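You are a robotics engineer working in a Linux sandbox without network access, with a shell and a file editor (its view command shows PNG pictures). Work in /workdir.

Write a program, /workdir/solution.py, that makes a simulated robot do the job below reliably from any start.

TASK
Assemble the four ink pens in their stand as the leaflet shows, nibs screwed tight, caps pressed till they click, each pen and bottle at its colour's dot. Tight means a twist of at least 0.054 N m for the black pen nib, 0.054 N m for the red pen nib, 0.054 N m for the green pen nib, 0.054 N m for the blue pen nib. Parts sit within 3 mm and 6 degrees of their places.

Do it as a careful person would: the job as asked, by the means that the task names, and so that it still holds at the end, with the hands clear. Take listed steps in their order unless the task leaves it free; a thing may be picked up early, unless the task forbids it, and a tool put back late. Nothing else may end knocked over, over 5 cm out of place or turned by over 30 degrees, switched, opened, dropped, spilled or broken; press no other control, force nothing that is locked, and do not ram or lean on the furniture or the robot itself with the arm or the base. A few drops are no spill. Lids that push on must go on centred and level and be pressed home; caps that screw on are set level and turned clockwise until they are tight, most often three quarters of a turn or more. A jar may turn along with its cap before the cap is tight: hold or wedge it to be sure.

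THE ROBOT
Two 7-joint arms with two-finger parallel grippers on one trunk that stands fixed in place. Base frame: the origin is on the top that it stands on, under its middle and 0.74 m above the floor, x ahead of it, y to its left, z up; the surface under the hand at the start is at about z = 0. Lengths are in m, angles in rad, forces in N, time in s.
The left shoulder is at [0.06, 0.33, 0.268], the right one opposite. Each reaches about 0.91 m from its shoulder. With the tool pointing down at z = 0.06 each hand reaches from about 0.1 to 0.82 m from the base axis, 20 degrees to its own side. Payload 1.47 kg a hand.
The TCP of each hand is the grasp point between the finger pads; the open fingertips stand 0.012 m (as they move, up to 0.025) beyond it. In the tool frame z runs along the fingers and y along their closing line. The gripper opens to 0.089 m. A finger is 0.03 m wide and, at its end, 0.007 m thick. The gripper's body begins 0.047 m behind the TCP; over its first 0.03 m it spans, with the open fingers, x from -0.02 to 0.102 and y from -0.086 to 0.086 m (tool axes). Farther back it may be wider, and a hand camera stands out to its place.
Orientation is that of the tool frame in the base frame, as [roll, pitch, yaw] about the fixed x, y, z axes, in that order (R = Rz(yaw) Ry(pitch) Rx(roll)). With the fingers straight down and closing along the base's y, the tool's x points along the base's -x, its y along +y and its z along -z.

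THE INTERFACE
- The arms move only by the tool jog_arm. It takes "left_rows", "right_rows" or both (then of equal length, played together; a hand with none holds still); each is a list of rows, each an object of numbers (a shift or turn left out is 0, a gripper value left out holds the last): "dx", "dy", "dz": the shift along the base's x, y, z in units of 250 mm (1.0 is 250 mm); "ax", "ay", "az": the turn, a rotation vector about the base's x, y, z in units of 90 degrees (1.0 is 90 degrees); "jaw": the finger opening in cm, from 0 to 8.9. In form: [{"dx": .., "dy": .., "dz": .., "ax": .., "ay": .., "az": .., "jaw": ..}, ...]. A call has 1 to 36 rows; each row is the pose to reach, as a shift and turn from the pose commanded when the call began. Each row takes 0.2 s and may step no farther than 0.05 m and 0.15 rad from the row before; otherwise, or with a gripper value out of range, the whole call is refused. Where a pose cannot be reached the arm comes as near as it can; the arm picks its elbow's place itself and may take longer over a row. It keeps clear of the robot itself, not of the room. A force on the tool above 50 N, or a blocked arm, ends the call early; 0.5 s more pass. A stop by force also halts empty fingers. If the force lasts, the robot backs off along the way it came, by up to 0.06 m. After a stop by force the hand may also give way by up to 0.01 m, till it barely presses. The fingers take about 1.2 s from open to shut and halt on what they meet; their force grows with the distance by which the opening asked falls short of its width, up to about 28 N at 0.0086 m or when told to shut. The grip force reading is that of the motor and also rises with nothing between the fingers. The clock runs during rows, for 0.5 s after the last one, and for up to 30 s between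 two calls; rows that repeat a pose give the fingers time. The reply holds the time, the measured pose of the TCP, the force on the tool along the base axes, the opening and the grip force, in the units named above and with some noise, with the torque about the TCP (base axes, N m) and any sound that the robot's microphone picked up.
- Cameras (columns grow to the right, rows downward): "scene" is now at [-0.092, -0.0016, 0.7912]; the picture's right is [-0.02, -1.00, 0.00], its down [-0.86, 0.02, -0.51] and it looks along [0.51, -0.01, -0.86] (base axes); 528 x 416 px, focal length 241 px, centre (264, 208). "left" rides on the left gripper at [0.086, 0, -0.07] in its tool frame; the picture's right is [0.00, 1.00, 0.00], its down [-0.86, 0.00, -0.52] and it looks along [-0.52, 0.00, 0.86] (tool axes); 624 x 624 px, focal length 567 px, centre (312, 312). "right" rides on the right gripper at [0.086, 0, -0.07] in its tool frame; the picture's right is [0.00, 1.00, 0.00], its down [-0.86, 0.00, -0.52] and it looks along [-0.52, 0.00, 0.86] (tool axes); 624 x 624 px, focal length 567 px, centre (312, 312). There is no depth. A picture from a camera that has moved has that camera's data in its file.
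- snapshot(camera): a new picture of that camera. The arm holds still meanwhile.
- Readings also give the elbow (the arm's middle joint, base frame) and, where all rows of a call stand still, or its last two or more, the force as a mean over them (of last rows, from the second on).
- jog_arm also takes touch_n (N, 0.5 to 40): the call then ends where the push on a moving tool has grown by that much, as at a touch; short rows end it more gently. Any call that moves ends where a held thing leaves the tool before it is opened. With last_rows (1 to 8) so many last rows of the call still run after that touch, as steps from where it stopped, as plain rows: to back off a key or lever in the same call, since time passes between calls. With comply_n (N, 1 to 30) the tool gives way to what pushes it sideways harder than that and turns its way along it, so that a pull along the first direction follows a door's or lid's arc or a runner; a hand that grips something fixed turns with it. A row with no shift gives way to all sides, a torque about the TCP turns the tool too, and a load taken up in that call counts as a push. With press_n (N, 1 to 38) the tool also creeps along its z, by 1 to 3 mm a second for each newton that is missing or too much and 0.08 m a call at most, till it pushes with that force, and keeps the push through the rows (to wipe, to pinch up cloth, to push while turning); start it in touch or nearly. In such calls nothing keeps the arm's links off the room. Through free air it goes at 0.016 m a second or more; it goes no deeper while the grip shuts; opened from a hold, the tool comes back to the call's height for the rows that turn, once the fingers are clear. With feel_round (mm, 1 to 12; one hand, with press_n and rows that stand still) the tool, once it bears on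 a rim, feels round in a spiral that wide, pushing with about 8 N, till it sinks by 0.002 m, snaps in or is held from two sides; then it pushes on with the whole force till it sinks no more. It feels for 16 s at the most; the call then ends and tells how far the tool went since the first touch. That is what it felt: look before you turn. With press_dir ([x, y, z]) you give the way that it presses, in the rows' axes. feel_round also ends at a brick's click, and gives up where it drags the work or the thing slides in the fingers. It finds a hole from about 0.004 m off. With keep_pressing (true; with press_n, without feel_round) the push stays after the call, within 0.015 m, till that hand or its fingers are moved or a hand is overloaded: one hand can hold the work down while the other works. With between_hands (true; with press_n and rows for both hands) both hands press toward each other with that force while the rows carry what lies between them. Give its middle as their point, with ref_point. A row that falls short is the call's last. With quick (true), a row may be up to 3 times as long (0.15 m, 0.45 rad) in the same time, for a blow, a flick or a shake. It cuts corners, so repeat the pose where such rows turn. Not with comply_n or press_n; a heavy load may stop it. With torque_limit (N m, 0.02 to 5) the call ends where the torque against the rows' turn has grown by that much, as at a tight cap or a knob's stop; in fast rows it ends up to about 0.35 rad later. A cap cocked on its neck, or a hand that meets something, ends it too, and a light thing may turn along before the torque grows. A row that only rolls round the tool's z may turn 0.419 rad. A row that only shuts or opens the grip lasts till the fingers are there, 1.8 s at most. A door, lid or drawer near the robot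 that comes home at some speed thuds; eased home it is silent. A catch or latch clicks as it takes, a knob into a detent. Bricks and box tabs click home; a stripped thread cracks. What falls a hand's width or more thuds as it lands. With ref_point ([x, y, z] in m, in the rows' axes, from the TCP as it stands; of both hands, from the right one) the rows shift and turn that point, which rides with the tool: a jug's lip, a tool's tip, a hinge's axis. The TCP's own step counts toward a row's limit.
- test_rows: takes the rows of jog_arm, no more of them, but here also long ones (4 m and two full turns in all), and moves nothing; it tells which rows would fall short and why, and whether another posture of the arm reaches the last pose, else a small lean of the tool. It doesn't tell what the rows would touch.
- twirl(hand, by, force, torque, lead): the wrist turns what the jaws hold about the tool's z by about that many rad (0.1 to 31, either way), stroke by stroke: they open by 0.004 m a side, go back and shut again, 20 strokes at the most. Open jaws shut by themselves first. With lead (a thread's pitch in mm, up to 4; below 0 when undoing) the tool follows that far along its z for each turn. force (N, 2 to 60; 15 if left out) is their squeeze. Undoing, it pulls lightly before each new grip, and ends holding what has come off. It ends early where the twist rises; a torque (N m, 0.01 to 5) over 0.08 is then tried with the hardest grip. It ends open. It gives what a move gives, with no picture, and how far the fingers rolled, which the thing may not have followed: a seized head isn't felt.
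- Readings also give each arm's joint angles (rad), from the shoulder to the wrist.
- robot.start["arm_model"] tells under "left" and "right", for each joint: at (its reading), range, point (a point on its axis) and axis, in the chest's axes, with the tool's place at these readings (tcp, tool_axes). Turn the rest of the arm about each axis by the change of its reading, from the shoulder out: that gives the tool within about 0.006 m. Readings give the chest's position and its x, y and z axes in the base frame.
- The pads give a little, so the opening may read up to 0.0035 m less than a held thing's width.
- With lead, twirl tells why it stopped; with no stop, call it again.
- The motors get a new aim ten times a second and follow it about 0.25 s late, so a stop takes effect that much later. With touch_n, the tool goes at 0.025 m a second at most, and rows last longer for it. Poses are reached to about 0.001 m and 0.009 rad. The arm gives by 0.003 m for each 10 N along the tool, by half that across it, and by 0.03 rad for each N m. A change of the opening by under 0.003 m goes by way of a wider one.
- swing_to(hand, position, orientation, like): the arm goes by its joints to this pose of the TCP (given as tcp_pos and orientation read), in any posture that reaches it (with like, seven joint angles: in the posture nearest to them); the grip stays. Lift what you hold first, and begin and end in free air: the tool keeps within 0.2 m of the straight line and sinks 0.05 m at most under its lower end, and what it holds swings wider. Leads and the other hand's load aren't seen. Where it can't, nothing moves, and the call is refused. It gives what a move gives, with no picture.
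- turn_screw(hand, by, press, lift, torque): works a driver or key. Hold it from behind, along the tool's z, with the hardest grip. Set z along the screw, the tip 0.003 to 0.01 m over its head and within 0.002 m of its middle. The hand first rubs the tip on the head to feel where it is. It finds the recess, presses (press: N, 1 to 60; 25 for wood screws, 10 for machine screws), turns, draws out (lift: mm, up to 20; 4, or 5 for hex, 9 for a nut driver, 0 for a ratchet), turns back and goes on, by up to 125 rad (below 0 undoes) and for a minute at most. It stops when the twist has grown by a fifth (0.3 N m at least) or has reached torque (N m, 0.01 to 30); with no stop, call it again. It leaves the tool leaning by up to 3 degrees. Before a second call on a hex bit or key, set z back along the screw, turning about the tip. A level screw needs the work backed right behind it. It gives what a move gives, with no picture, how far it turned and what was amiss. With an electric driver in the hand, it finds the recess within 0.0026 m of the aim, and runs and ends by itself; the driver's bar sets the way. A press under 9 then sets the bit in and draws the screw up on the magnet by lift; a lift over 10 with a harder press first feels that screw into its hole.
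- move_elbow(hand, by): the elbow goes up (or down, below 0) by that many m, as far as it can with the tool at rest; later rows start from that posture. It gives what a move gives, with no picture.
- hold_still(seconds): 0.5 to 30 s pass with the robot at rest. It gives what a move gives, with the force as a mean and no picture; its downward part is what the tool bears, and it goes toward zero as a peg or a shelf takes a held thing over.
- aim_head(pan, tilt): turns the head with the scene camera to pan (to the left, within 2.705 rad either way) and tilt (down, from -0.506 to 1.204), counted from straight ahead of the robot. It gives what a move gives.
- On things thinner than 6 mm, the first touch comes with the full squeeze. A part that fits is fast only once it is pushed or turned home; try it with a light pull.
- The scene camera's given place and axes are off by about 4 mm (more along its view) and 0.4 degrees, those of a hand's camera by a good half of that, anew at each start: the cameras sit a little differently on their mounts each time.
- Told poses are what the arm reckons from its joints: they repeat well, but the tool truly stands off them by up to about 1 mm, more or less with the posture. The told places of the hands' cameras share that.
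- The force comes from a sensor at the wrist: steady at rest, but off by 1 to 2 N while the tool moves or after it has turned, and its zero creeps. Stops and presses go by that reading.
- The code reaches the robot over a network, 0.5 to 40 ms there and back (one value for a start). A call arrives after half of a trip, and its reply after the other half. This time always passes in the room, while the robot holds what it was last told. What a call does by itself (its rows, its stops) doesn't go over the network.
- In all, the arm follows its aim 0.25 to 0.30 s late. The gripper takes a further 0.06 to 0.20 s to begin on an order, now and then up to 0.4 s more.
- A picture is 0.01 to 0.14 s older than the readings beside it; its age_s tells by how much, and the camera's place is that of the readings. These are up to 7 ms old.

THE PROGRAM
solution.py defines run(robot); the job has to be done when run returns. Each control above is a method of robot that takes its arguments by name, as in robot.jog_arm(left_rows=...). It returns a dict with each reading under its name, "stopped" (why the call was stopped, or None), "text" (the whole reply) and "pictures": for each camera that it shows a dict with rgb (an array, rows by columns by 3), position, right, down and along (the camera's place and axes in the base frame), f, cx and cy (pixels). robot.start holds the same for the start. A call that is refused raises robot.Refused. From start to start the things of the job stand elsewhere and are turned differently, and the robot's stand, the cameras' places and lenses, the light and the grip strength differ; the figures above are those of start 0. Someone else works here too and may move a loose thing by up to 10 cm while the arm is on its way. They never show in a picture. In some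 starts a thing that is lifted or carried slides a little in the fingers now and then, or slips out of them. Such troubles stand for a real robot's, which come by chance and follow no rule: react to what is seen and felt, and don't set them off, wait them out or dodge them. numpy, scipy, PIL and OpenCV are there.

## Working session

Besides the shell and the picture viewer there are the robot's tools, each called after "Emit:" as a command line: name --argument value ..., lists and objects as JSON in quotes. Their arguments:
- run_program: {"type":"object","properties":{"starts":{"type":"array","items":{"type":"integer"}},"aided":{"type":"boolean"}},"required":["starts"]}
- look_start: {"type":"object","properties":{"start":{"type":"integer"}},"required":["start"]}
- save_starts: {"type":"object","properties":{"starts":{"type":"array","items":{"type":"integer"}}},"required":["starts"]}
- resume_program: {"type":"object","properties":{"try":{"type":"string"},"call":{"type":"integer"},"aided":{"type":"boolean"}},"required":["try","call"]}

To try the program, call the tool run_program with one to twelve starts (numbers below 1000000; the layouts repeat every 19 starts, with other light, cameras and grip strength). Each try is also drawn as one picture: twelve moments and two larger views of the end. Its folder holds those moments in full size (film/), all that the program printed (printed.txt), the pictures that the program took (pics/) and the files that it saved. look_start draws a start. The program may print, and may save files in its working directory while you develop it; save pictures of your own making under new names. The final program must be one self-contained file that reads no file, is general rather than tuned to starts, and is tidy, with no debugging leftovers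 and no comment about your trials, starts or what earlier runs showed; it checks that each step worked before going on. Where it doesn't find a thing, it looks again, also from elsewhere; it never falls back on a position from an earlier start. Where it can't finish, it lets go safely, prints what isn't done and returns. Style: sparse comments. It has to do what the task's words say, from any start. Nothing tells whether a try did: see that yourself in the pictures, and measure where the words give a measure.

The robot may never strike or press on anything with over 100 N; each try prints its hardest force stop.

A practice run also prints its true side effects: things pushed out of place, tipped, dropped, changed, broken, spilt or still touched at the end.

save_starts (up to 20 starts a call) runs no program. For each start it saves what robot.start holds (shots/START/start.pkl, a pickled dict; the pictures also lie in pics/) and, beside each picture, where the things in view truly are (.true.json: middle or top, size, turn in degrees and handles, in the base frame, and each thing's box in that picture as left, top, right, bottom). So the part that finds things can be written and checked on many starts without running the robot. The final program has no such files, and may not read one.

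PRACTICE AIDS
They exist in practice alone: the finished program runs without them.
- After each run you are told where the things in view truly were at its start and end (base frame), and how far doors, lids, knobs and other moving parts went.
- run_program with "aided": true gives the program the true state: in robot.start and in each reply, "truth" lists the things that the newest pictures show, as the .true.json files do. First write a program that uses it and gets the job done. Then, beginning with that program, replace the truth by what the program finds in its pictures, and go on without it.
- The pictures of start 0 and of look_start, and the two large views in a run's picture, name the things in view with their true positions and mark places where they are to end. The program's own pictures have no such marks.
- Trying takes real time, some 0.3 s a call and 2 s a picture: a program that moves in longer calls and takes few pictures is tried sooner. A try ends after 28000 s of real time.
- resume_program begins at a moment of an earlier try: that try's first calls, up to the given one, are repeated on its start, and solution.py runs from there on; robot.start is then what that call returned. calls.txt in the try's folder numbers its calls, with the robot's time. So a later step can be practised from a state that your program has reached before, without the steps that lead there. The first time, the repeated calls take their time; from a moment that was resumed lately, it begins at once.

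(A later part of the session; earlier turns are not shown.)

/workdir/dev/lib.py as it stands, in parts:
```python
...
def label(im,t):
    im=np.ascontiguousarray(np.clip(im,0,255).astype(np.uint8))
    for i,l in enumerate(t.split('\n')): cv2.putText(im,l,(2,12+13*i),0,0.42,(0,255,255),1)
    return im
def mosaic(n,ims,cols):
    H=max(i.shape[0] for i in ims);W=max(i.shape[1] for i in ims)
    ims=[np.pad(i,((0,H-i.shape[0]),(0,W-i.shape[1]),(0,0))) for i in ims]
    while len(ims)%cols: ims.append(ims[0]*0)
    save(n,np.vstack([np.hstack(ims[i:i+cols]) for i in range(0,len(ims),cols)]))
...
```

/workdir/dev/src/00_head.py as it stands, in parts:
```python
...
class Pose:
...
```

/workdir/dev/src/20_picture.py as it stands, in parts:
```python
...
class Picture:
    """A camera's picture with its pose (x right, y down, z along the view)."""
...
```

Emit:
run_program --starts '[1,5,6,7,8,10,11,13,14,15]' --aided true

```text
start 1: the program ran to its end; ended at 63 s after 41 calls; force stops 0; side effects: none; picture: runs/008_start1/film.png
truly, at the start (base frame, m): black pen barrel middle [0.422, 0.254, 0.048], turned -116.0 degrees; red pen barrel middle [0.469, 0.231, 0.048], turned -116.0 degrees; green pen barrel middle [0.328, 0.298, 0.048], turned -116.0 degrees; green ink cartridge middle [0.446, 0.184, 0.044], turned -116.0 degrees; blue pen barrel middle [0.375, 0.276, 0.048], turned -116.0 degrees; blue ink cartridge middle [0.399, 0.207, 0.044], turned -116.0 degrees; sepia ink bottle middle [0.391, -0.218, 0.032], turned -11.0 degrees; pen cleaner bottle middle [0.389, 0.068, 0.032], turned 173.0 degrees; black pen nib middle [0.379, -0.325, 0.021], turned 133.0 degrees; red pen nib middle [0.34, -0.349, 0.033], turned -147.0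 degrees; red pen cap middle [0.261, -0.489, 0.024], turned 43.0 degrees; green pen cap middle [0.351, -0.421, 0.036], turned -90.0 degrees; blue pen cap middle [0.42, -0.461, 0.024], turned -7.0 degrees; leaflet middle [0.581, -0.204, 0.133], turned -81.0 degrees; nib holder middle [0.325, -0.395, 0.011], turned -90.0 degrees; barrel holder middle [0.387, 0.241, 0.013], turned -116.0 degrees
truly, at the end (base frame, m): black pen barrel middle [0.422, 0.254, 0.048], turned -116.0 degrees; black ink cartridge middle [0.352, 0.229, 0.044], turned -116.0 degrees; red pen barrel middle [0.469, 0.231, 0.048], turned -116.0 degrees; red ink cartridge middle [0.306, 0.251, 0.044], turned -116.0 degrees; green pen barrel middle [0.328, 0.298, 0.048], turned -116.0 degrees; green ink cartridge middle [0.446, 0.184, 0.044], turned -116.0 degrees; blue pen barrel middle [0.375, 0.276, 0.048], turned -116.0 degrees; blue ink cartridge middle [0.399, 0.207, 0.044], turned -116.0 degrees; sepia ink bottle middle [0.391, -0.218, 0.032], turned -11.0 degrees; pen cleaner bottle middle [0.389, 0.068, 0.032], turned 173.0 degrees; black pen cap middle [0.184, -0.457, 0.024], turned 81.0 degrees; red pen nib middle [0.34, -0.349, 0.033], turned -147.0 degrees; red pen cap middle [0.261, -0.489, 0.024], turned 43.0 degrees; green pen nib middle [0.282, -0.376, 0.033], turned -58.0 degrees; green pen cap middle [0.351, -0.421, 0.036], turned -90.0 degrees; blue pen cap middle [0.42, -0.461, 0.024], turned -7.0 degrees

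start 5: the program ran to its end; ended at 63 s after 41 calls; force stops 0; side effects: none; picture: runs/008_start5/film.png
truly, at the start (base frame, m): black pen barrel middle [0.329, 0.322, 0.048], turned -69.0 degrees; black ink cartridge middle [0.299, 0.255, 0.044], turned -69.0 degrees; red pen barrel middle [0.378, 0.34, 0.048], turned -69.0 degrees; green pen barrel middle [0.232, 0.285, 0.048], turned -69.0 degrees; green ink cartridge middle [0.396, 0.291, 0.044], turned -69.0 degrees; blue pen barrel middle [0.281, 0.303, 0.048], turned -69.0 degrees; blue ink cartridge middle [0.348, 0.273, 0.044], turned -69.0 degrees; sepia ink bottle middle [0.373, -0.117, 0.032], turned -147.0 degrees; pen cleaner bottle middle [0.354, 0.143, 0.032], turned 150.0 degrees; black pen nib middle [0.451, -0.346, 0.021], turned -32.0 degrees; black pen cap middle [0.25, -0.342, 0.036], turned 11.0 degrees; red pen nib middle [0.361, -0.256, 0.033], turned -8.0 degrees; red pen cap middle [0.3, -0.466, 0.024], turned 110.0 degrees; green pen nib middle [0.298, -0.305, 0.033], turned 94.0 degrees; green pen cap middle [0.334, -0.425, 0.024], turned 138.0 degrees; blue pen nib middle [0.211, -0.204, 0.008], turned 4.0 degrees
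truly, at the end (base frame, m): black pen barrel middle [0.329, 0.322, 0.048], turned -69.0 degrees; black ink cartridge middle [0.299, 0.255, 0.044], turned -69.0 degrees; red pen barrel middle [0.378, 0.34, 0.048], turned -69.0 degrees; red ink cartridge middle [0.25, 0.236, 0.044], turned -69.0 degrees; green pen barrel middle [0.232, 0.285, 0.048], turned -69.0 degrees; green ink cartridge middle [0.396, 0.291, 0.044], turned -69.0 degrees; blue pen barrel middle [0.281, 0.303, 0.048], turned -69.0 degrees; blue ink cartridge middle [0.348, 0.273, 0.044], turned -69.0 degrees; sepia ink bottle middle [0.373, -0.117, 0.032], turned -147.0 degrees; pen cleaner bottle middle [0.354, 0.143, 0.032], turned 150.0 degrees; black pen nib middle [0.451, -0.346, 0.021], turned -32.0 degrees; black pen cap middle [0.25, -0.342, 0.036], turned 11.0 degrees; red pen cap middle [0.3, -0.466, 0.024], turned 110.0 degrees; green pen cap middle [0.334, -0.425, 0.024], turned 138.0 degrees; blue pen nib middle [0.211, -0.204, 0.008], turned 4.0 degrees; blue pen cap middle [0.444, -0.387, 0.024], turned -154.0 degrees

start 6: the program ran to its end; ended at 68 s after 41 calls; force stops 0; side effects: none; picture: runs/008_start6/film.png
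truly, at the start (base frame, m): black pen barrel middle [0.333, 0.245, 0.048], turned -88.0 degrees; black ink cartridge middle [0.283, 0.191, 0.044], turned -88.0 degrees; red pen barrel middle [0.385, 0.246, 0.048], turned -88.0 degrees; red ink cartridge middle [0.231, 0.189, 0.044], turned -88.0 degrees; green pen barrel middle [0.229, 0.241, 0.048], turned -88.0 degrees; green ink cartridge middle [0.387, 0.194, 0.044], turned -88.0 degrees; blue pen barrel middle [0.281, 0.243, 0.048], turned -88.0 degrees; blue ink cartridge middle [0.335, 0.193, 0.044], turned -88.0 degrees; sepia ink bottle middle [0.415, -0.25, 0.032], turned -141.0 degrees; pen cleaner bottle middle [0.412, 0.003, 0.032], turned -16.0 degrees; black pen nib middle [0.394, -0.322, 0.021], turned 39.0 degrees; green pen cap middle [0.377, -0.48, 0.024], turned 75.0 degrees; blue pen cap middle [0.364, -0.42, 0.01], turned 109.0 degrees; leaflet middle [0.571, -0.027, 0.133], turned -84.0 degrees; nib holder middle [0.236, -0.431, 0.011], turned -71.0 degrees; barrel holder middle [0.308, 0.218, 0.013], turned -88.0 degrees
truly, at the end (base frame, m): black pen barrel middle [0.333, 0.245, 0.048], turned -88.0 degrees; black ink cartridge middle [0.283, 0.191, 0.044], turned -88.0 degrees; red pen barrel middle [0.385, 0.246, 0.048], turned -88.0 degrees; red ink cartridge middle [0.231, 0.189, 0.044], turned -88.0 degrees; green pen barrel middle [0.229, 0.241, 0.048], turned -88.0 degrees; green ink cartridge middle [0.387, 0.194, 0.044], turned -88.0 degrees; blue pen barrel middle [0.281, 0.243, 0.048], turned -88.0 degrees; blue ink cartridge middle [0.335, 0.193, 0.044], turned -88.0 degrees; sepia ink bottle middle [0.415, -0.25, 0.032], turned -141.0 degrees; pen cleaner bottle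 middle [0.412, 0.003, 0.032], turned -16.0 degrees; black pen cap middle [0.127, -0.496, 0.01], turned -71.0 degrees; red pen nib middle [0.252, -0.398, 0.033], turned -71.0 degrees; red pen cap middle [0.22, -0.464, 0.036], turned -71.0 degrees; green pen nib middle [0.203, -0.415, 0.033], turned -71.0 degrees; green pen cap middle [0.377, -0.48, 0.024], turned 75.0 degrees; blue pen cap middle [0.364, -0.42, 0.01], turned 109.0 degrees

start 7: the program ran to its end; ended at 65 s after 41 calls; force stops 0; side effects: none; picture: runs/008_start7/film.png
truly, at the start (base frame, m): black pen barrel middle [0.41, 0.379, 0.048], turned -109.0 degrees; black ink cartridge middle [0.344, 0.347, 0.044], turned -109.0 degrees; red pen barrel middle [0.459, 0.362, 0.048], turned -109.0 degrees; red ink cartridge middle [0.295, 0.364, 0.044], turned -109.0 degrees; green pen barrel middle [0.312, 0.413, 0.048], turned -109.0 degrees; green ink cartridge middle [0.442, 0.313, 0.044], turned -109.0 degrees; blue pen barrel middle [0.361, 0.396, 0.048], turned -109.0 degrees; blue ink cartridge middle [0.393, 0.33, 0.044], turned -109.0 degrees; sepia ink bottle middle [0.404, -0.102, 0.032], turned 53.0 degrees; pen cleaner bottle middle [0.423, 0.009, 0.032], turned 4.0 degrees; black pen nib middle [0.393, -0.226, 0.021], turned 69.0 degrees; black pen cap middle [0.189, -0.288, 0.024], turned -147.0 degrees; red pen nib middle [0.373, -0.28, 0.033], turned -92.0 degrees; red pen cap middle [0.301, -0.403, 0.024], turned 7.0 degrees; green pen nib middle [0.321, -0.278, 0.033], turned -92.0 degrees; green pen cap middle [0.349, -0.41, 0.024], turned 52.0 degrees
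truly, at the end (base frame, m): black pen barrel middle [0.41, 0.379, 0.048], turned -109.0 degrees; black ink cartridge middle [0.344, 0.347, 0.044], turned -109.0 degrees; red pen barrel middle [0.459, 0.362, 0.048], turned -109.0 degrees; red ink cartridge middle [0.295, 0.364, 0.044], turned -109.0 degrees; green pen barrel middle [0.312, 0.413, 0.048], turned -109.0 degrees; green ink cartridge middle [0.442, 0.313, 0.044], turned -109.0 degrees; blue pen barrel middle [0.361, 0.396, 0.048], turned -109.0 degrees; blue ink cartridge middle [0.393, 0.33, 0.044], turned -109.0 degrees; sepia ink bottle middle [0.404, -0.102, 0.032], turned 53.0 degrees; pen cleaner bottle middle [0.423, 0.009, 0.032], turned 4.0 degrees; black pen cap middle [0.189, -0.288, 0.024], turned -147.0 degrees; red pen cap middle [0.301, -0.403, 0.024], turned 7.0 degrees; green pen nib middle [0.321, -0.278, 0.033], turned -92.0 degrees; green pen cap middle [0.349, -0.41, 0.024], turned 52.0 degrees; blue pen cap middle [0.476, -0.338, 0.01], turned 86.0 degrees; barrel holder middle [0.377, 0.363, 0.013], turned -109.0 degrees

start 8: the program ran to its end; ended at 64 s after 41 calls; force stops 0; side effects: none; picture: runs/008_start8/film.png
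truly, at the start (base frame, m): black pen barrel middle [0.325, 0.405, 0.048], turned -100.0 degrees; red pen barrel middle [0.376, 0.395, 0.048], turned -100.0 degrees; green pen barrel middle [0.222, 0.423, 0.048], turned -100.0 degrees; blue pen barrel middle [0.273, 0.414, 0.048], turned -100.0 degrees; sepia ink bottle middle [0.398, -0.137, 0.032], turned 31.0 degrees; pen cleaner bottle middle [0.407, 0.048, 0.032], turned -59.0 degrees; black pen nib middle [0.367, -0.277, 0.008], turned -68.0 degrees; black pen cap middle [0.267, -0.376, 0.024], turned -108.0 degrees; red pen cap middle [0.311, -0.409, 0.024], turned -173.0 degrees; green pen cap middle [0.352, -0.39, 0.024], turned 140.0 degrees; blue pen nib middle [0.168, -0.286, 0.033], turned 90.0 degrees; blue pen cap middle [0.498, -0.344, 0.024], turned 148.0 degrees; barrel holder middle [0.294, 0.384, 0.013], turned -100.0 degrees; leaflet middle [0.616, -0.011, 0.133], turned -100.0 degrees; nib holder middle [0.239, -0.272, 0.011], turned -84.0 degrees
truly, at the end (base frame, m): black pen barrel middle [0.325, 0.405, 0.048], turned -100.0 degrees; black ink cartridge middle [0.264, 0.363, 0.044], turned -100.0 degrees; red pen barrel middle [0.376, 0.395, 0.048], turned -100.0 degrees; red ink cartridge middle [0.213, 0.372, 0.044], turned -100.0 degrees; green pen barrel middle [0.222, 0.423, 0.048], turned -100.0 degrees; green ink cartridge middle [0.367, 0.344, 0.044], turned -100.0 degrees; blue pen barrel middle [0.273, 0.414, 0.048], turned -100.0 degrees; blue ink cartridge middle [0.315, 0.354, 0.044], turned -100.0 degrees; sepia ink bottle middle [0.398, -0.137, 0.032], turned 31.0 degrees; pen cleaner bottle middle [0.407, 0.048, 0.032], turned -59.0 degrees; black pen nib middle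 [0.367, -0.277, 0.008], turned -68.0 degrees; black pen cap middle [0.267, -0.376, 0.024], turned -108.0 degrees; red pen cap middle [0.311, -0.409, 0.024], turned -173.0 degrees; green pen cap middle [0.352, -0.39, 0.024], turned 140.0 degrees; blue pen nib middle [0.168, -0.286, 0.033], turned 90.0 degrees; blue pen cap middle [0.498, -0.344, 0.024], turned 148.0 degrees

start 10: the program ran to its end; ended at 63 s after 41 calls; force stops 0; side effects: none; picture: runs/008_start10/film.png
truly, at the start (base frame, m): black pen barrel middle [0.323, 0.275, 0.048], turned -87.0 degrees; red pen barrel middle [0.375, 0.278, 0.048], turned -87.0 degrees; green pen barrel middle [0.219, 0.27, 0.048], turned -87.0 degrees; blue pen barrel middle [0.271, 0.272, 0.048], turned -87.0 degrees; sepia ink bottle middle [0.385, -0.301, 0.032], turned 2.0 degrees; pen cleaner bottle middle [0.403, 0.054, 0.032], turned -119.0 degrees; black pen nib middle [0.349, -0.308, 0.007], turned 150.0 degrees; red pen cap middle [0.288, -0.48, 0.01], turned 3.0 degrees; green pen cap middle [0.326, -0.51, 0.024], turned -32.0 degrees; blue pen cap middle [0.358, -0.438, 0.036], turned 13.0 degrees; leaflet middle [0.605, -0.162, 0.133], turned -85.0 degrees; barrel holder middle [0.299, 0.248, 0.013], turned -87.0 degrees; nib holder middle [0.311, -0.404, 0.011], turned -86.0 degrees
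truly, at the end (base frame, m): black pen barrel middle [0.323, 0.275, 0.048], turned -87.0 degrees; black ink cartridge middle [0.274, 0.221, 0.044], turned -87.0 degrees; red pen barrel middle [0.375, 0.278, 0.048], turned -87.0 degrees; red ink cartridge middle [0.222, 0.218, 0.044], turned -87.0 degrees; green pen barrel middle [0.219, 0.27, 0.048], turned -87.0 degrees; green ink cartridge middle [0.378, 0.226, 0.044], turned -87.0 degrees; blue pen barrel middle [0.271, 0.272, 0.048], turned -87.0 degrees; blue ink cartridge middle [0.326, 0.223, 0.044], turned -87.0 degrees; sepia ink bottle middle [0.385, -0.301, 0.032], turned 2.0 degrees; pen cleaner bottle middle [0.403, 0.054, 0.032], turned -119.0 degrees; black pen cap middle [0.194, -0.474, 0.01], turned -52.0 degrees; red pen nib middle [0.301, -0.394, 0.033], turned -111.0 degrees; red pen cap middle [0.288, -0.48, 0.01], turned 3.0 degrees; green pen nib middle [0.262, -0.396, 0.033], turned -1.0 degrees; green pen cap middle [0.326, -0.51, 0.024], turned -32.0 degrees; blue pen cap middle [0.358, -0.438, 0.036], turned 13.0 degrees

start 11: the program ran to its end; ended at 68 s after 41 calls; force stops 0; side effects: none; picture: runs/008_start11/film.png
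truly, at the start (base frame, m): black pen barrel middle [0.242, 0.195, 0.048], turned -78.0 degrees; red pen barrel middle [0.293, 0.205, 0.048], turned -78.0 degrees; green pen barrel middle [0.14, 0.173, 0.048], turned -78.0 degrees; blue pen barrel middle [0.191, 0.184, 0.048], turned -78.0 degrees; sepia ink bottle middle [0.406, -0.298, 0.032], turned 118.0 degrees; pen cleaner bottle middle [0.394, -0.153, 0.032], turned 84.0 degrees; black pen nib middle [0.458, -0.475, 0.021], turned 26.0 degrees; black pen cap middle [0.306, -0.587, 0.024], turned 128.0 degrees; red pen nib middle [0.368, -0.385, 0.021], turned -88.0 degrees; red pen cap middle [0.322, -0.54, 0.036], turned 162.0 degrees; green pen nib middle [0.331, -0.42, 0.021], turned 76.0 degrees; green pen cap middle [0.349, -0.494, 0.036], turned -90.0 degrees; blue pen cap middle [0.387, -0.515, 0.036], turned -44.0 degrees; nib holder middle [0.325, -0.495, 0.011], turned -90.0 degrees; leaflet middle [0.57, -0.225, 0.133], turned -92.0 degrees; barrel holder middle [0.222, 0.164, 0.013], turned -78.0 degrees
truly, at the end (base frame, m): black pen barrel middle [0.242, 0.195, 0.048], turned -78.0 degrees; black ink cartridge middle [0.202, 0.133, 0.044], turned -78.0 degrees; red pen barrel middle [0.293, 0.205, 0.048], turned -78.0 degrees; red ink cartridge middle [0.151, 0.122, 0.044], turned -78.0 degrees; green pen barrel middle [0.14, 0.173, 0.048], turned -78.0 degrees; green ink cartridge middle [0.303, 0.155, 0.044], turned -78.0 degrees; blue pen barrel middle [0.191, 0.184, 0.048], turned -78.0 degrees; blue ink cartridge middle [0.252, 0.144, 0.044], turned -78.0 degrees; sepia ink bottle middle [0.406, -0.298, 0.032], turned 118.0 degrees; pen cleaner bottle middle [0.394, -0.153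, 0.032], turned 84.0 degrees; black pen nib middle [0.458, -0.475, 0.021], turned 26.0 degrees; black pen cap middle [0.306, -0.587, 0.024], turned 128.0 degrees; red pen nib middle [0.368, -0.385, 0.021], turned -88.0 degrees; red pen cap middle [0.322, -0.54, 0.036], turned 162.0 degrees; green pen nib middle [0.331, -0.42, 0.021], turned 76.0 degrees; green pen cap middle [0.349, -0.494, 0.036], turned -90.0 degrees

start 13: the program ran to its end; ended at 63 s after 41 calls; force stops 0; side effects: none; picture: runs/008_start13/film.png
truly, at the start (base frame, m): black pen barrel middle [0.413, 0.271, 0.048], turned -107.0 degrees; black ink cartridge middle [0.348, 0.237, 0.044], turned -107.0 degrees; red pen barrel middle [0.463, 0.256, 0.048], turned -107.0 degrees; red ink cartridge middle [0.298, 0.253, 0.044], turned -107.0 degrees; green pen barrel middle [0.314, 0.302, 0.048], turned -107.0 degrees; green ink cartridge middle [0.447, 0.206, 0.044], turned -107.0 degrees; blue pen barrel middle [0.363, 0.287, 0.048], turned -107.0 degrees; blue ink cartridge middle [0.397, 0.222, 0.044], turned -107.0 degrees; sepia ink bottle middle [0.457, -0.236, 0.032], turned -34.0 degrees; pen cleaner bottle middle [0.44, 0.004, 0.032], turned 145.0 degrees; black pen nib middle [0.466, -0.33, 0.021], turned -14.0 degrees; black pen cap middle [0.232, -0.433, 0.036], turned -178.0 degrees; red pen nib middle [0.312, -0.369, 0.033], turned 152.0 degrees; red pen cap middle [0.291, -0.475, 0.024], turned 91.0 degrees; green pen nib middle [0.29, -0.318, 0.021], turned -141.0 degrees; green pen cap middle [0.331, -0.47, 0.01], turned 2.0 degrees
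truly, at the end (base frame, m): black pen barrel middle [0.413, 0.271, 0.048], turned -107.0 degrees; black ink cartridge middle [0.348, 0.237, 0.044], turned -107.0 degrees; red pen barrel middle [0.463, 0.256, 0.048], turned -107.0 degrees; red ink cartridge middle [0.298, 0.253, 0.044], turned -107.0 degrees; green pen barrel middle [0.314, 0.302, 0.048], turned -107.0 degrees; green ink cartridge middle [0.447, 0.206, 0.044], turned -107.0 degrees; blue pen barrel middle [0.363, 0.287, 0.048], turned -107.0 degrees; blue ink cartridge middle [0.397, 0.222, 0.044], turned -107.0 degrees; sepia ink bottle middle [0.457, -0.236, 0.032], turned -34.0 degrees; pen cleaner bottle middle [0.44, 0.004, 0.032], turned 145.0 degrees; black pen nib middle [0.466, -0.33, 0.021], turned -14.0 degrees; black pen cap middle [0.232, -0.433, 0.036], turned -178.0 degrees; red pen nib middle [0.312, -0.369, 0.033], turned 152.0 degrees; red pen cap middle [0.291, -0.475, 0.024], turned 91.0 degrees; green pen nib middle [0.29, -0.318, 0.021], turned -141.0 degrees; green pen cap middle [0.331, -0.47, 0.01], turned 2.0 degrees

start 14: the program ran to its end; ended at 68 s after 41 calls; force stops 0; side effects: none; picture: runs/008_start14/film.png
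truly, at the start (base frame, m): black pen barrel middle [0.285, 0.209, 0.048], turned -57.0 degrees; black ink cartridge middle [0.269, 0.137, 0.044], turned -57.0 degrees; red pen barrel middle [0.329, 0.237, 0.048], turned -57.0 degrees; green pen barrel middle [0.197, 0.153, 0.048], turned -57.0 degrees; green ink cartridge middle [0.357, 0.193, 0.044], turned -57.0 degrees; blue pen barrel middle [0.241, 0.181, 0.048], turned -57.0 degrees; blue ink cartridge middle [0.313, 0.165, 0.044], turned -57.0 degrees; sepia ink bottle middle [0.375, -0.266, 0.032], turned -172.0 degrees; pen cleaner bottle middle [0.457, -0.124, 0.032], turned 90.0 degrees; black pen nib middle [0.403, -0.369, 0.033], turned -90.0 degrees; red pen nib middle [0.351, -0.369, 0.033], turned -90.0 degrees; green pen nib middle [0.275, -0.314, 0.007], turned -12.0 degrees; green pen cap middle [0.348, -0.443, 0.036], turned 83.0 degrees; blue pen nib middle [0.239, -0.316, 0.021], turned 174.0 degrees; blue pen cap middle [0.45, -0.454, 0.024], turned 61.0 degrees; leaflet middle [0.624, -0.094, 0.133], turned -92.0 degrees
truly, at the end (base frame, m): black pen barrel middle [0.285, 0.209, 0.048], turned -57.0 degrees; black ink cartridge middle [0.269, 0.137, 0.044], turned -57.0 degrees; red pen barrel middle [0.329, 0.237, 0.048], turned -57.0 degrees; red ink cartridge middle [0.225, 0.109, 0.044], turned -57.0 degrees; green pen barrel middle [0.197, 0.153, 0.048], turned -57.0 degrees; green ink cartridge middle [0.357, 0.193, 0.044], turned -57.0 degrees; blue pen barrel middle [0.241, 0.181, 0.048], turned -57.0 degrees; blue ink cartridge middle [0.313, 0.165, 0.044], turned -57.0 degrees; sepia ink bottle middle [0.375, -0.266, 0.032], turned -172.0 degrees; pen cleaner bottle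 middle [0.457, -0.124, 0.032], turned 90.0 degrees; black pen nib middle [0.403, -0.369, 0.033], turned -90.0 degrees; black pen cap middle [0.209, -0.402, 0.024], turned -157.0 degrees; red pen nib middle [0.351, -0.369, 0.033], turned -90.0 degrees; red pen cap middle [0.292, -0.497, 0.024], turned 43.0 degrees; green pen nib middle [0.275, -0.314, 0.007], turned -12.0 degrees; green pen cap middle [0.348, -0.443, 0.036], turned 83.0 degrees

start 15: the program ran to its end; ended at 64 s after 41 calls; force stops 0; side effects: none; picture: runs/008_start15/film.png
truly, at the start (base frame, m): black pen barrel middle [0.311, 0.345, 0.048], turned -55.0 degrees; black ink cartridge middle [0.298, 0.273, 0.044], turned -55.0 degrees; red pen barrel middle [0.354, 0.375, 0.048], turned -55.0 degrees; red ink cartridge middle [0.256, 0.243, 0.044], turned -55.0 degrees; green pen barrel middle [0.226, 0.286, 0.048], turned -55.0 degrees; green ink cartridge middle [0.384, 0.332, 0.044], turned -55.0 degrees; blue pen barrel middle [0.269, 0.316, 0.048], turned -55.0 degrees; blue ink cartridge middle [0.341, 0.303, 0.044], turned -55.0 degrees; sepia ink bottle middle [0.459, -0.093, 0.032], turned -86.0 degrees; pen cleaner bottle middle [0.428, 0.065, 0.032], turned -100.0 degrees; black pen nib middle [0.362, -0.208, 0.008], turned -178.0 degrees; black pen cap middle [0.193, -0.279, 0.036], turned -137.0 degrees; red pen nib middle [0.311, -0.258, 0.033], turned -90.0 degrees; red pen cap middle [0.291, -0.369, 0.024], turned -176.0 degrees; green pen nib middle [0.274, -0.237, 0.033], turned -137.0 degrees; green pen cap middle [0.311, -0.31, 0.036], turned -90.0 degrees
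truly, at the end (base frame, m): black pen barrel middle [0.311, 0.345, 0.048], turned -55.0 degrees; black ink cartridge middle [0.298, 0.273, 0.044], turned -55.0 degrees; red pen barrel middle [0.354, 0.375, 0.048], turned -55.0 degrees; red ink cartridge middle [0.256, 0.243, 0.044], turned -55.0 degrees; green pen barrel middle [0.226, 0.286, 0.048], turned -55.0 degrees; green ink cartridge middle [0.384, 0.332, 0.044], turned -55.0 degrees; blue pen barrel middle [0.269, 0.316, 0.048], turned -55.0 degrees; blue ink cartridge middle [0.341, 0.303, 0.044], turned -55.0 degrees; sepia ink bottle middle [0.459, -0.093, 0.032], turned -86.0 degrees; pen cleaner bottle middle [0.428, 0.065, 0.032], turned -100.0 degrees; black pen nib middle [0.362, -0.208, 0.008], turned -178.0 degrees; black pen cap middle [0.193, -0.279, 0.036], turned -137.0 degrees; red pen nib middle [0.311, -0.258, 0.033], turned -90.0 degrees; red pen cap middle [0.291, -0.369, 0.024], turned -176.0 degrees; green pen nib middle [0.274, -0.237, 0.033], turned -137.0 degrees; green pen cap middle [0.311, -0.31, 0.036], turned -90.0 degrees
```

```bash
cd /workdir; for d in runs/008*; do echo $d; grep -E "^(cal|no route)" $d/log.txt | cut -c1-90;  grep -E "stopped" $d/log.txt | cut -c1-250; done
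cat >> dev/lib.py <<'E'
def load(run):
    D=pickle.load(open(run+'/data.pkl','rb'));P=[]
    for e in D['pics']:
        if e['side']=='scene': p=Picture(e['data'])
        else:
            c=D[e['side']]
            p=Picture(e['data'],types.SimpleNamespace(mount=Pose(c['mp'],c['mR']),offset=c['offset'],white=c['white'],calibrated=True,opening=e['opening'],told=Pose(e['p'],e['R']),held=None))
        p.tag,p.side,p.truth=e['tag'],e['side'],e.get('truth');P.append(p)
    return P,D['truth'],Pose(*D['stand'])
RUNS=sorted(glob.glob('/workdir/runs/00[789]_*'),key=lambda r:int(r.split('start')[1]))
E
cd dev; python3 - <<'E'
from lib import *
ims=[]
for r in RUNS:
    P,T,S=load(r); p=[p for p in P if p.tag=='loose'][0]
    ims.append(label(cv2.resize(p.image[::-1,::-1],(400,400),interpolation=cv2.INTER_AREA),r[-7:]))
mosaic('a',ims,5)
E
```

```text
runs/008_start1
cal left [-2.01 -0.82  1.83] [-0.9 -0.2  0.3] [ 0.    0.   -0.41] 0.0031 0.99 [0.9956156 1
cal right [-0.97  0.35 -0.25] [ 0.7  2.  -0.5] [ 1.06  0.81 -0.13] 0.0022 0.9 [1.0216314  
runs/008_start10
cal left [-0.71  0.99  1.04] [-4.1 -1.  -0.1] [ 0.    0.   -0.56] 0.001 0.97 [1.0164771  0
cal right [ 0.27  0.16 -2.18] [-2.3  1.  -1. ] [0.28 1.97 0.6 ] -0.0016 0.99 [1.0174036 0.
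runs/008_start11
cal left [-0.24  0.23 -3.7 ] [ 1.1  0.1 -0.2] [0.   0.   1.06] -0.0005 0.85 [1.0278574 0.9
cal right [0.05 2.   2.57] [1.8 0.6 0.5] [ 0.92 -1.09  0.02] 0.0013 0.98 [1.0068674  1.005
runs/008_start13
cal left [-0.72 -0.09 -2.21] [ 0.1  0.5 -0.6] [0.   0.   0.13] -0.0033 1.0 [0.98916656 0.9
cal right [-0.67 -0.56 -0.5 ] [ 0.1 -1.4 -0.3] [-2.07  0.28  1.04] -0.0038 0.98 [1.0046191
runs/008_start14
cal left [2.58 0.38 3.83] [1.1 3.4 0.5] [ 0.    0.   -1.08] 0.0026 0.99 [0.98118925 0.9957
cal right [ 0.32 -0.75 -4.57] [-2.  -0.4 -0.2] [ 2.37 -0.54  0.37] 0.0019 0.99 [1.0210611 
runs/008_start15
cal left [-0.36  1.7   2.71] [0.4 2.1 0.3] [ 0.    0.   -0.77] -0.0012 0.99 [1.0945349 0.9
cal right [ 0.28  0.14 -2.61] [-0.3 -0.5 -1.5] [1.5  0.81 0.97] -0.0053 1.0 [1.0652413  0.
runs/008_start5
cal left [-0.82 -1.03  0.1 ] [-2.4 -1.4 -0.1] [ 0.    0.   -0.85] -0.0027 1.0 [1.031409   
cal right [-0.95 -0.14  0.8 ] [-0.6  0.8 -0.1] [0.2  1.83 0.33] -0.002 0.96 [0.98898613 0.
runs/008_start6
cal left [0.02 1.42 0.89] [-0.3 -0.1  0.2] [ 0.    0.   -0.12] 0.0006 1.0 [1.0499996 0.996
cal right [-0.29 -0.46 -3.3 ] [-0.6  0.3  0.8] [-1.9   0.24  0.37] 0.0024 0.99 [1.0286793 
runs/008_start7
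cal left [ 1.54 -0.48  1.61] [-0.9  1.8 -0.6] [ 0.   0.  -1.2] -0.0013 0.94 [1.0267721 1.0
cal right [-1.02 -2.16  1.02] [ 2.4 -0.9 -0.4] [-1.48  2.35 -0.08] 0.0008 0.89 [0.98417073
runs/008_start8
cal left [-1.35 -1.5  -1.3 ] [-1.1 -0.  -0. ] [ 0.    0.   -0.55] -0.0036 0.99 [0.9980446 
cal right [ 0.61 -0.67 -2.46] [ 2.3 -0.6  0.4] [ 0.51 -0.68  0.38] -0.0019 1.0 [1.0517452 
```

View /workdir/pics/a.png

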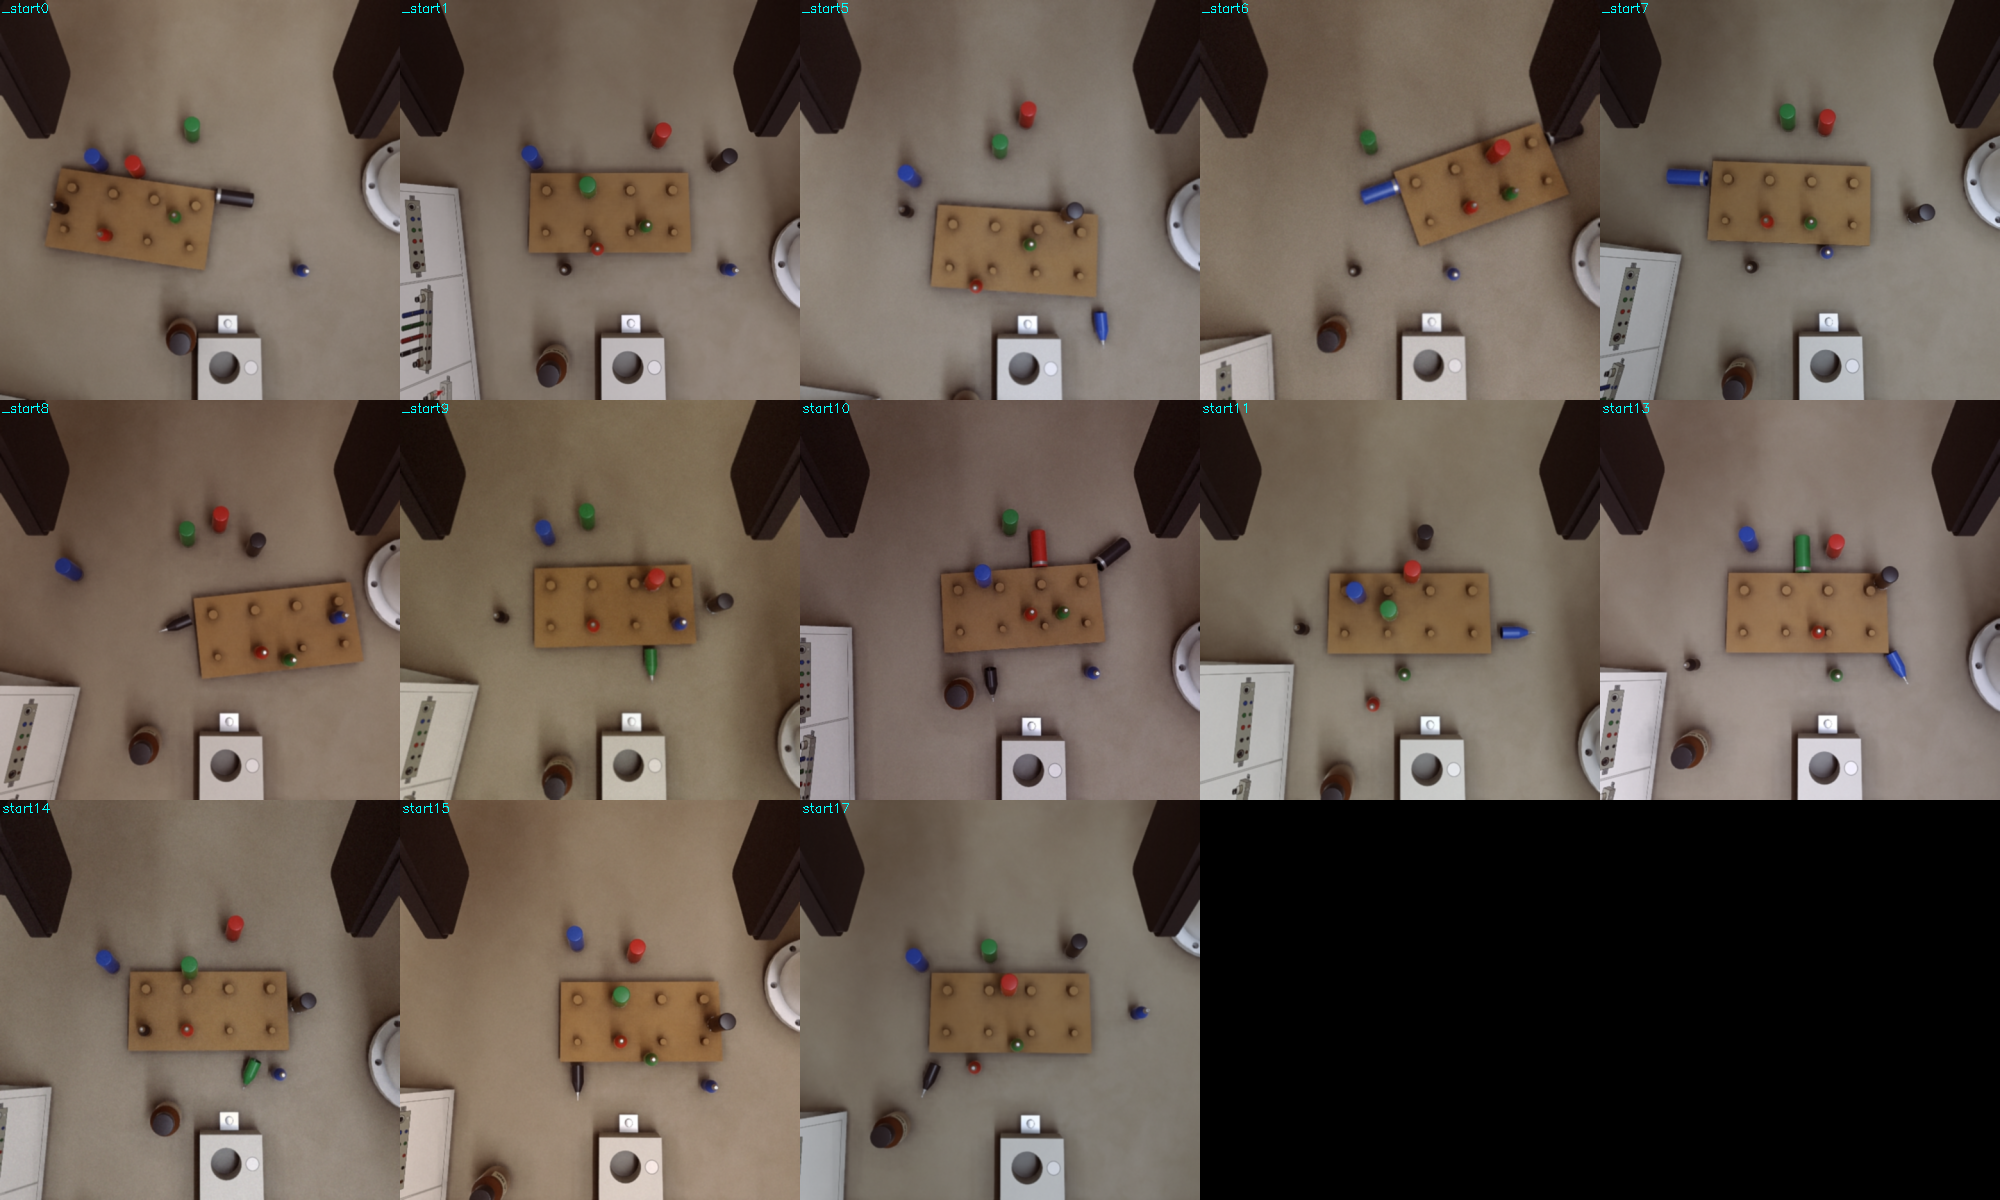

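```bash
cd /workdir; ls; ls dev dev/src; wc -l dev/src/*; cat dev/build.sh
```

```text
dev
pics
runs
shots
solution.py
start0
dev:
base0.py
build.sh
cal0.npy
lib.py
mos.py
src
t1.py
t2.py
t3.py
t4.py
t5.py
tab.py
vis0.py
x_collect.py

dev/src:
00_head.py
10_shapes.py
20_picture.py
30_find.py
40_arm.py
50_plan.py
  108 dev/src/00_head.py
  147 dev/src/10_shapes.py
  161 dev/src/20_picture.py
   71 dev/src/30_find.py
  182 dev/src/40_arm.py
  119 dev/src/50_plan.py
  788 total
#!/bin/bash
# build.sh [extra files...] : concatenates src and extras into solution.py
cd /workdir; cat dev/src/[0-9]*.py "$@" > solution.py; python3 -m py_compile solution.py && rm -rf __pycache__
```

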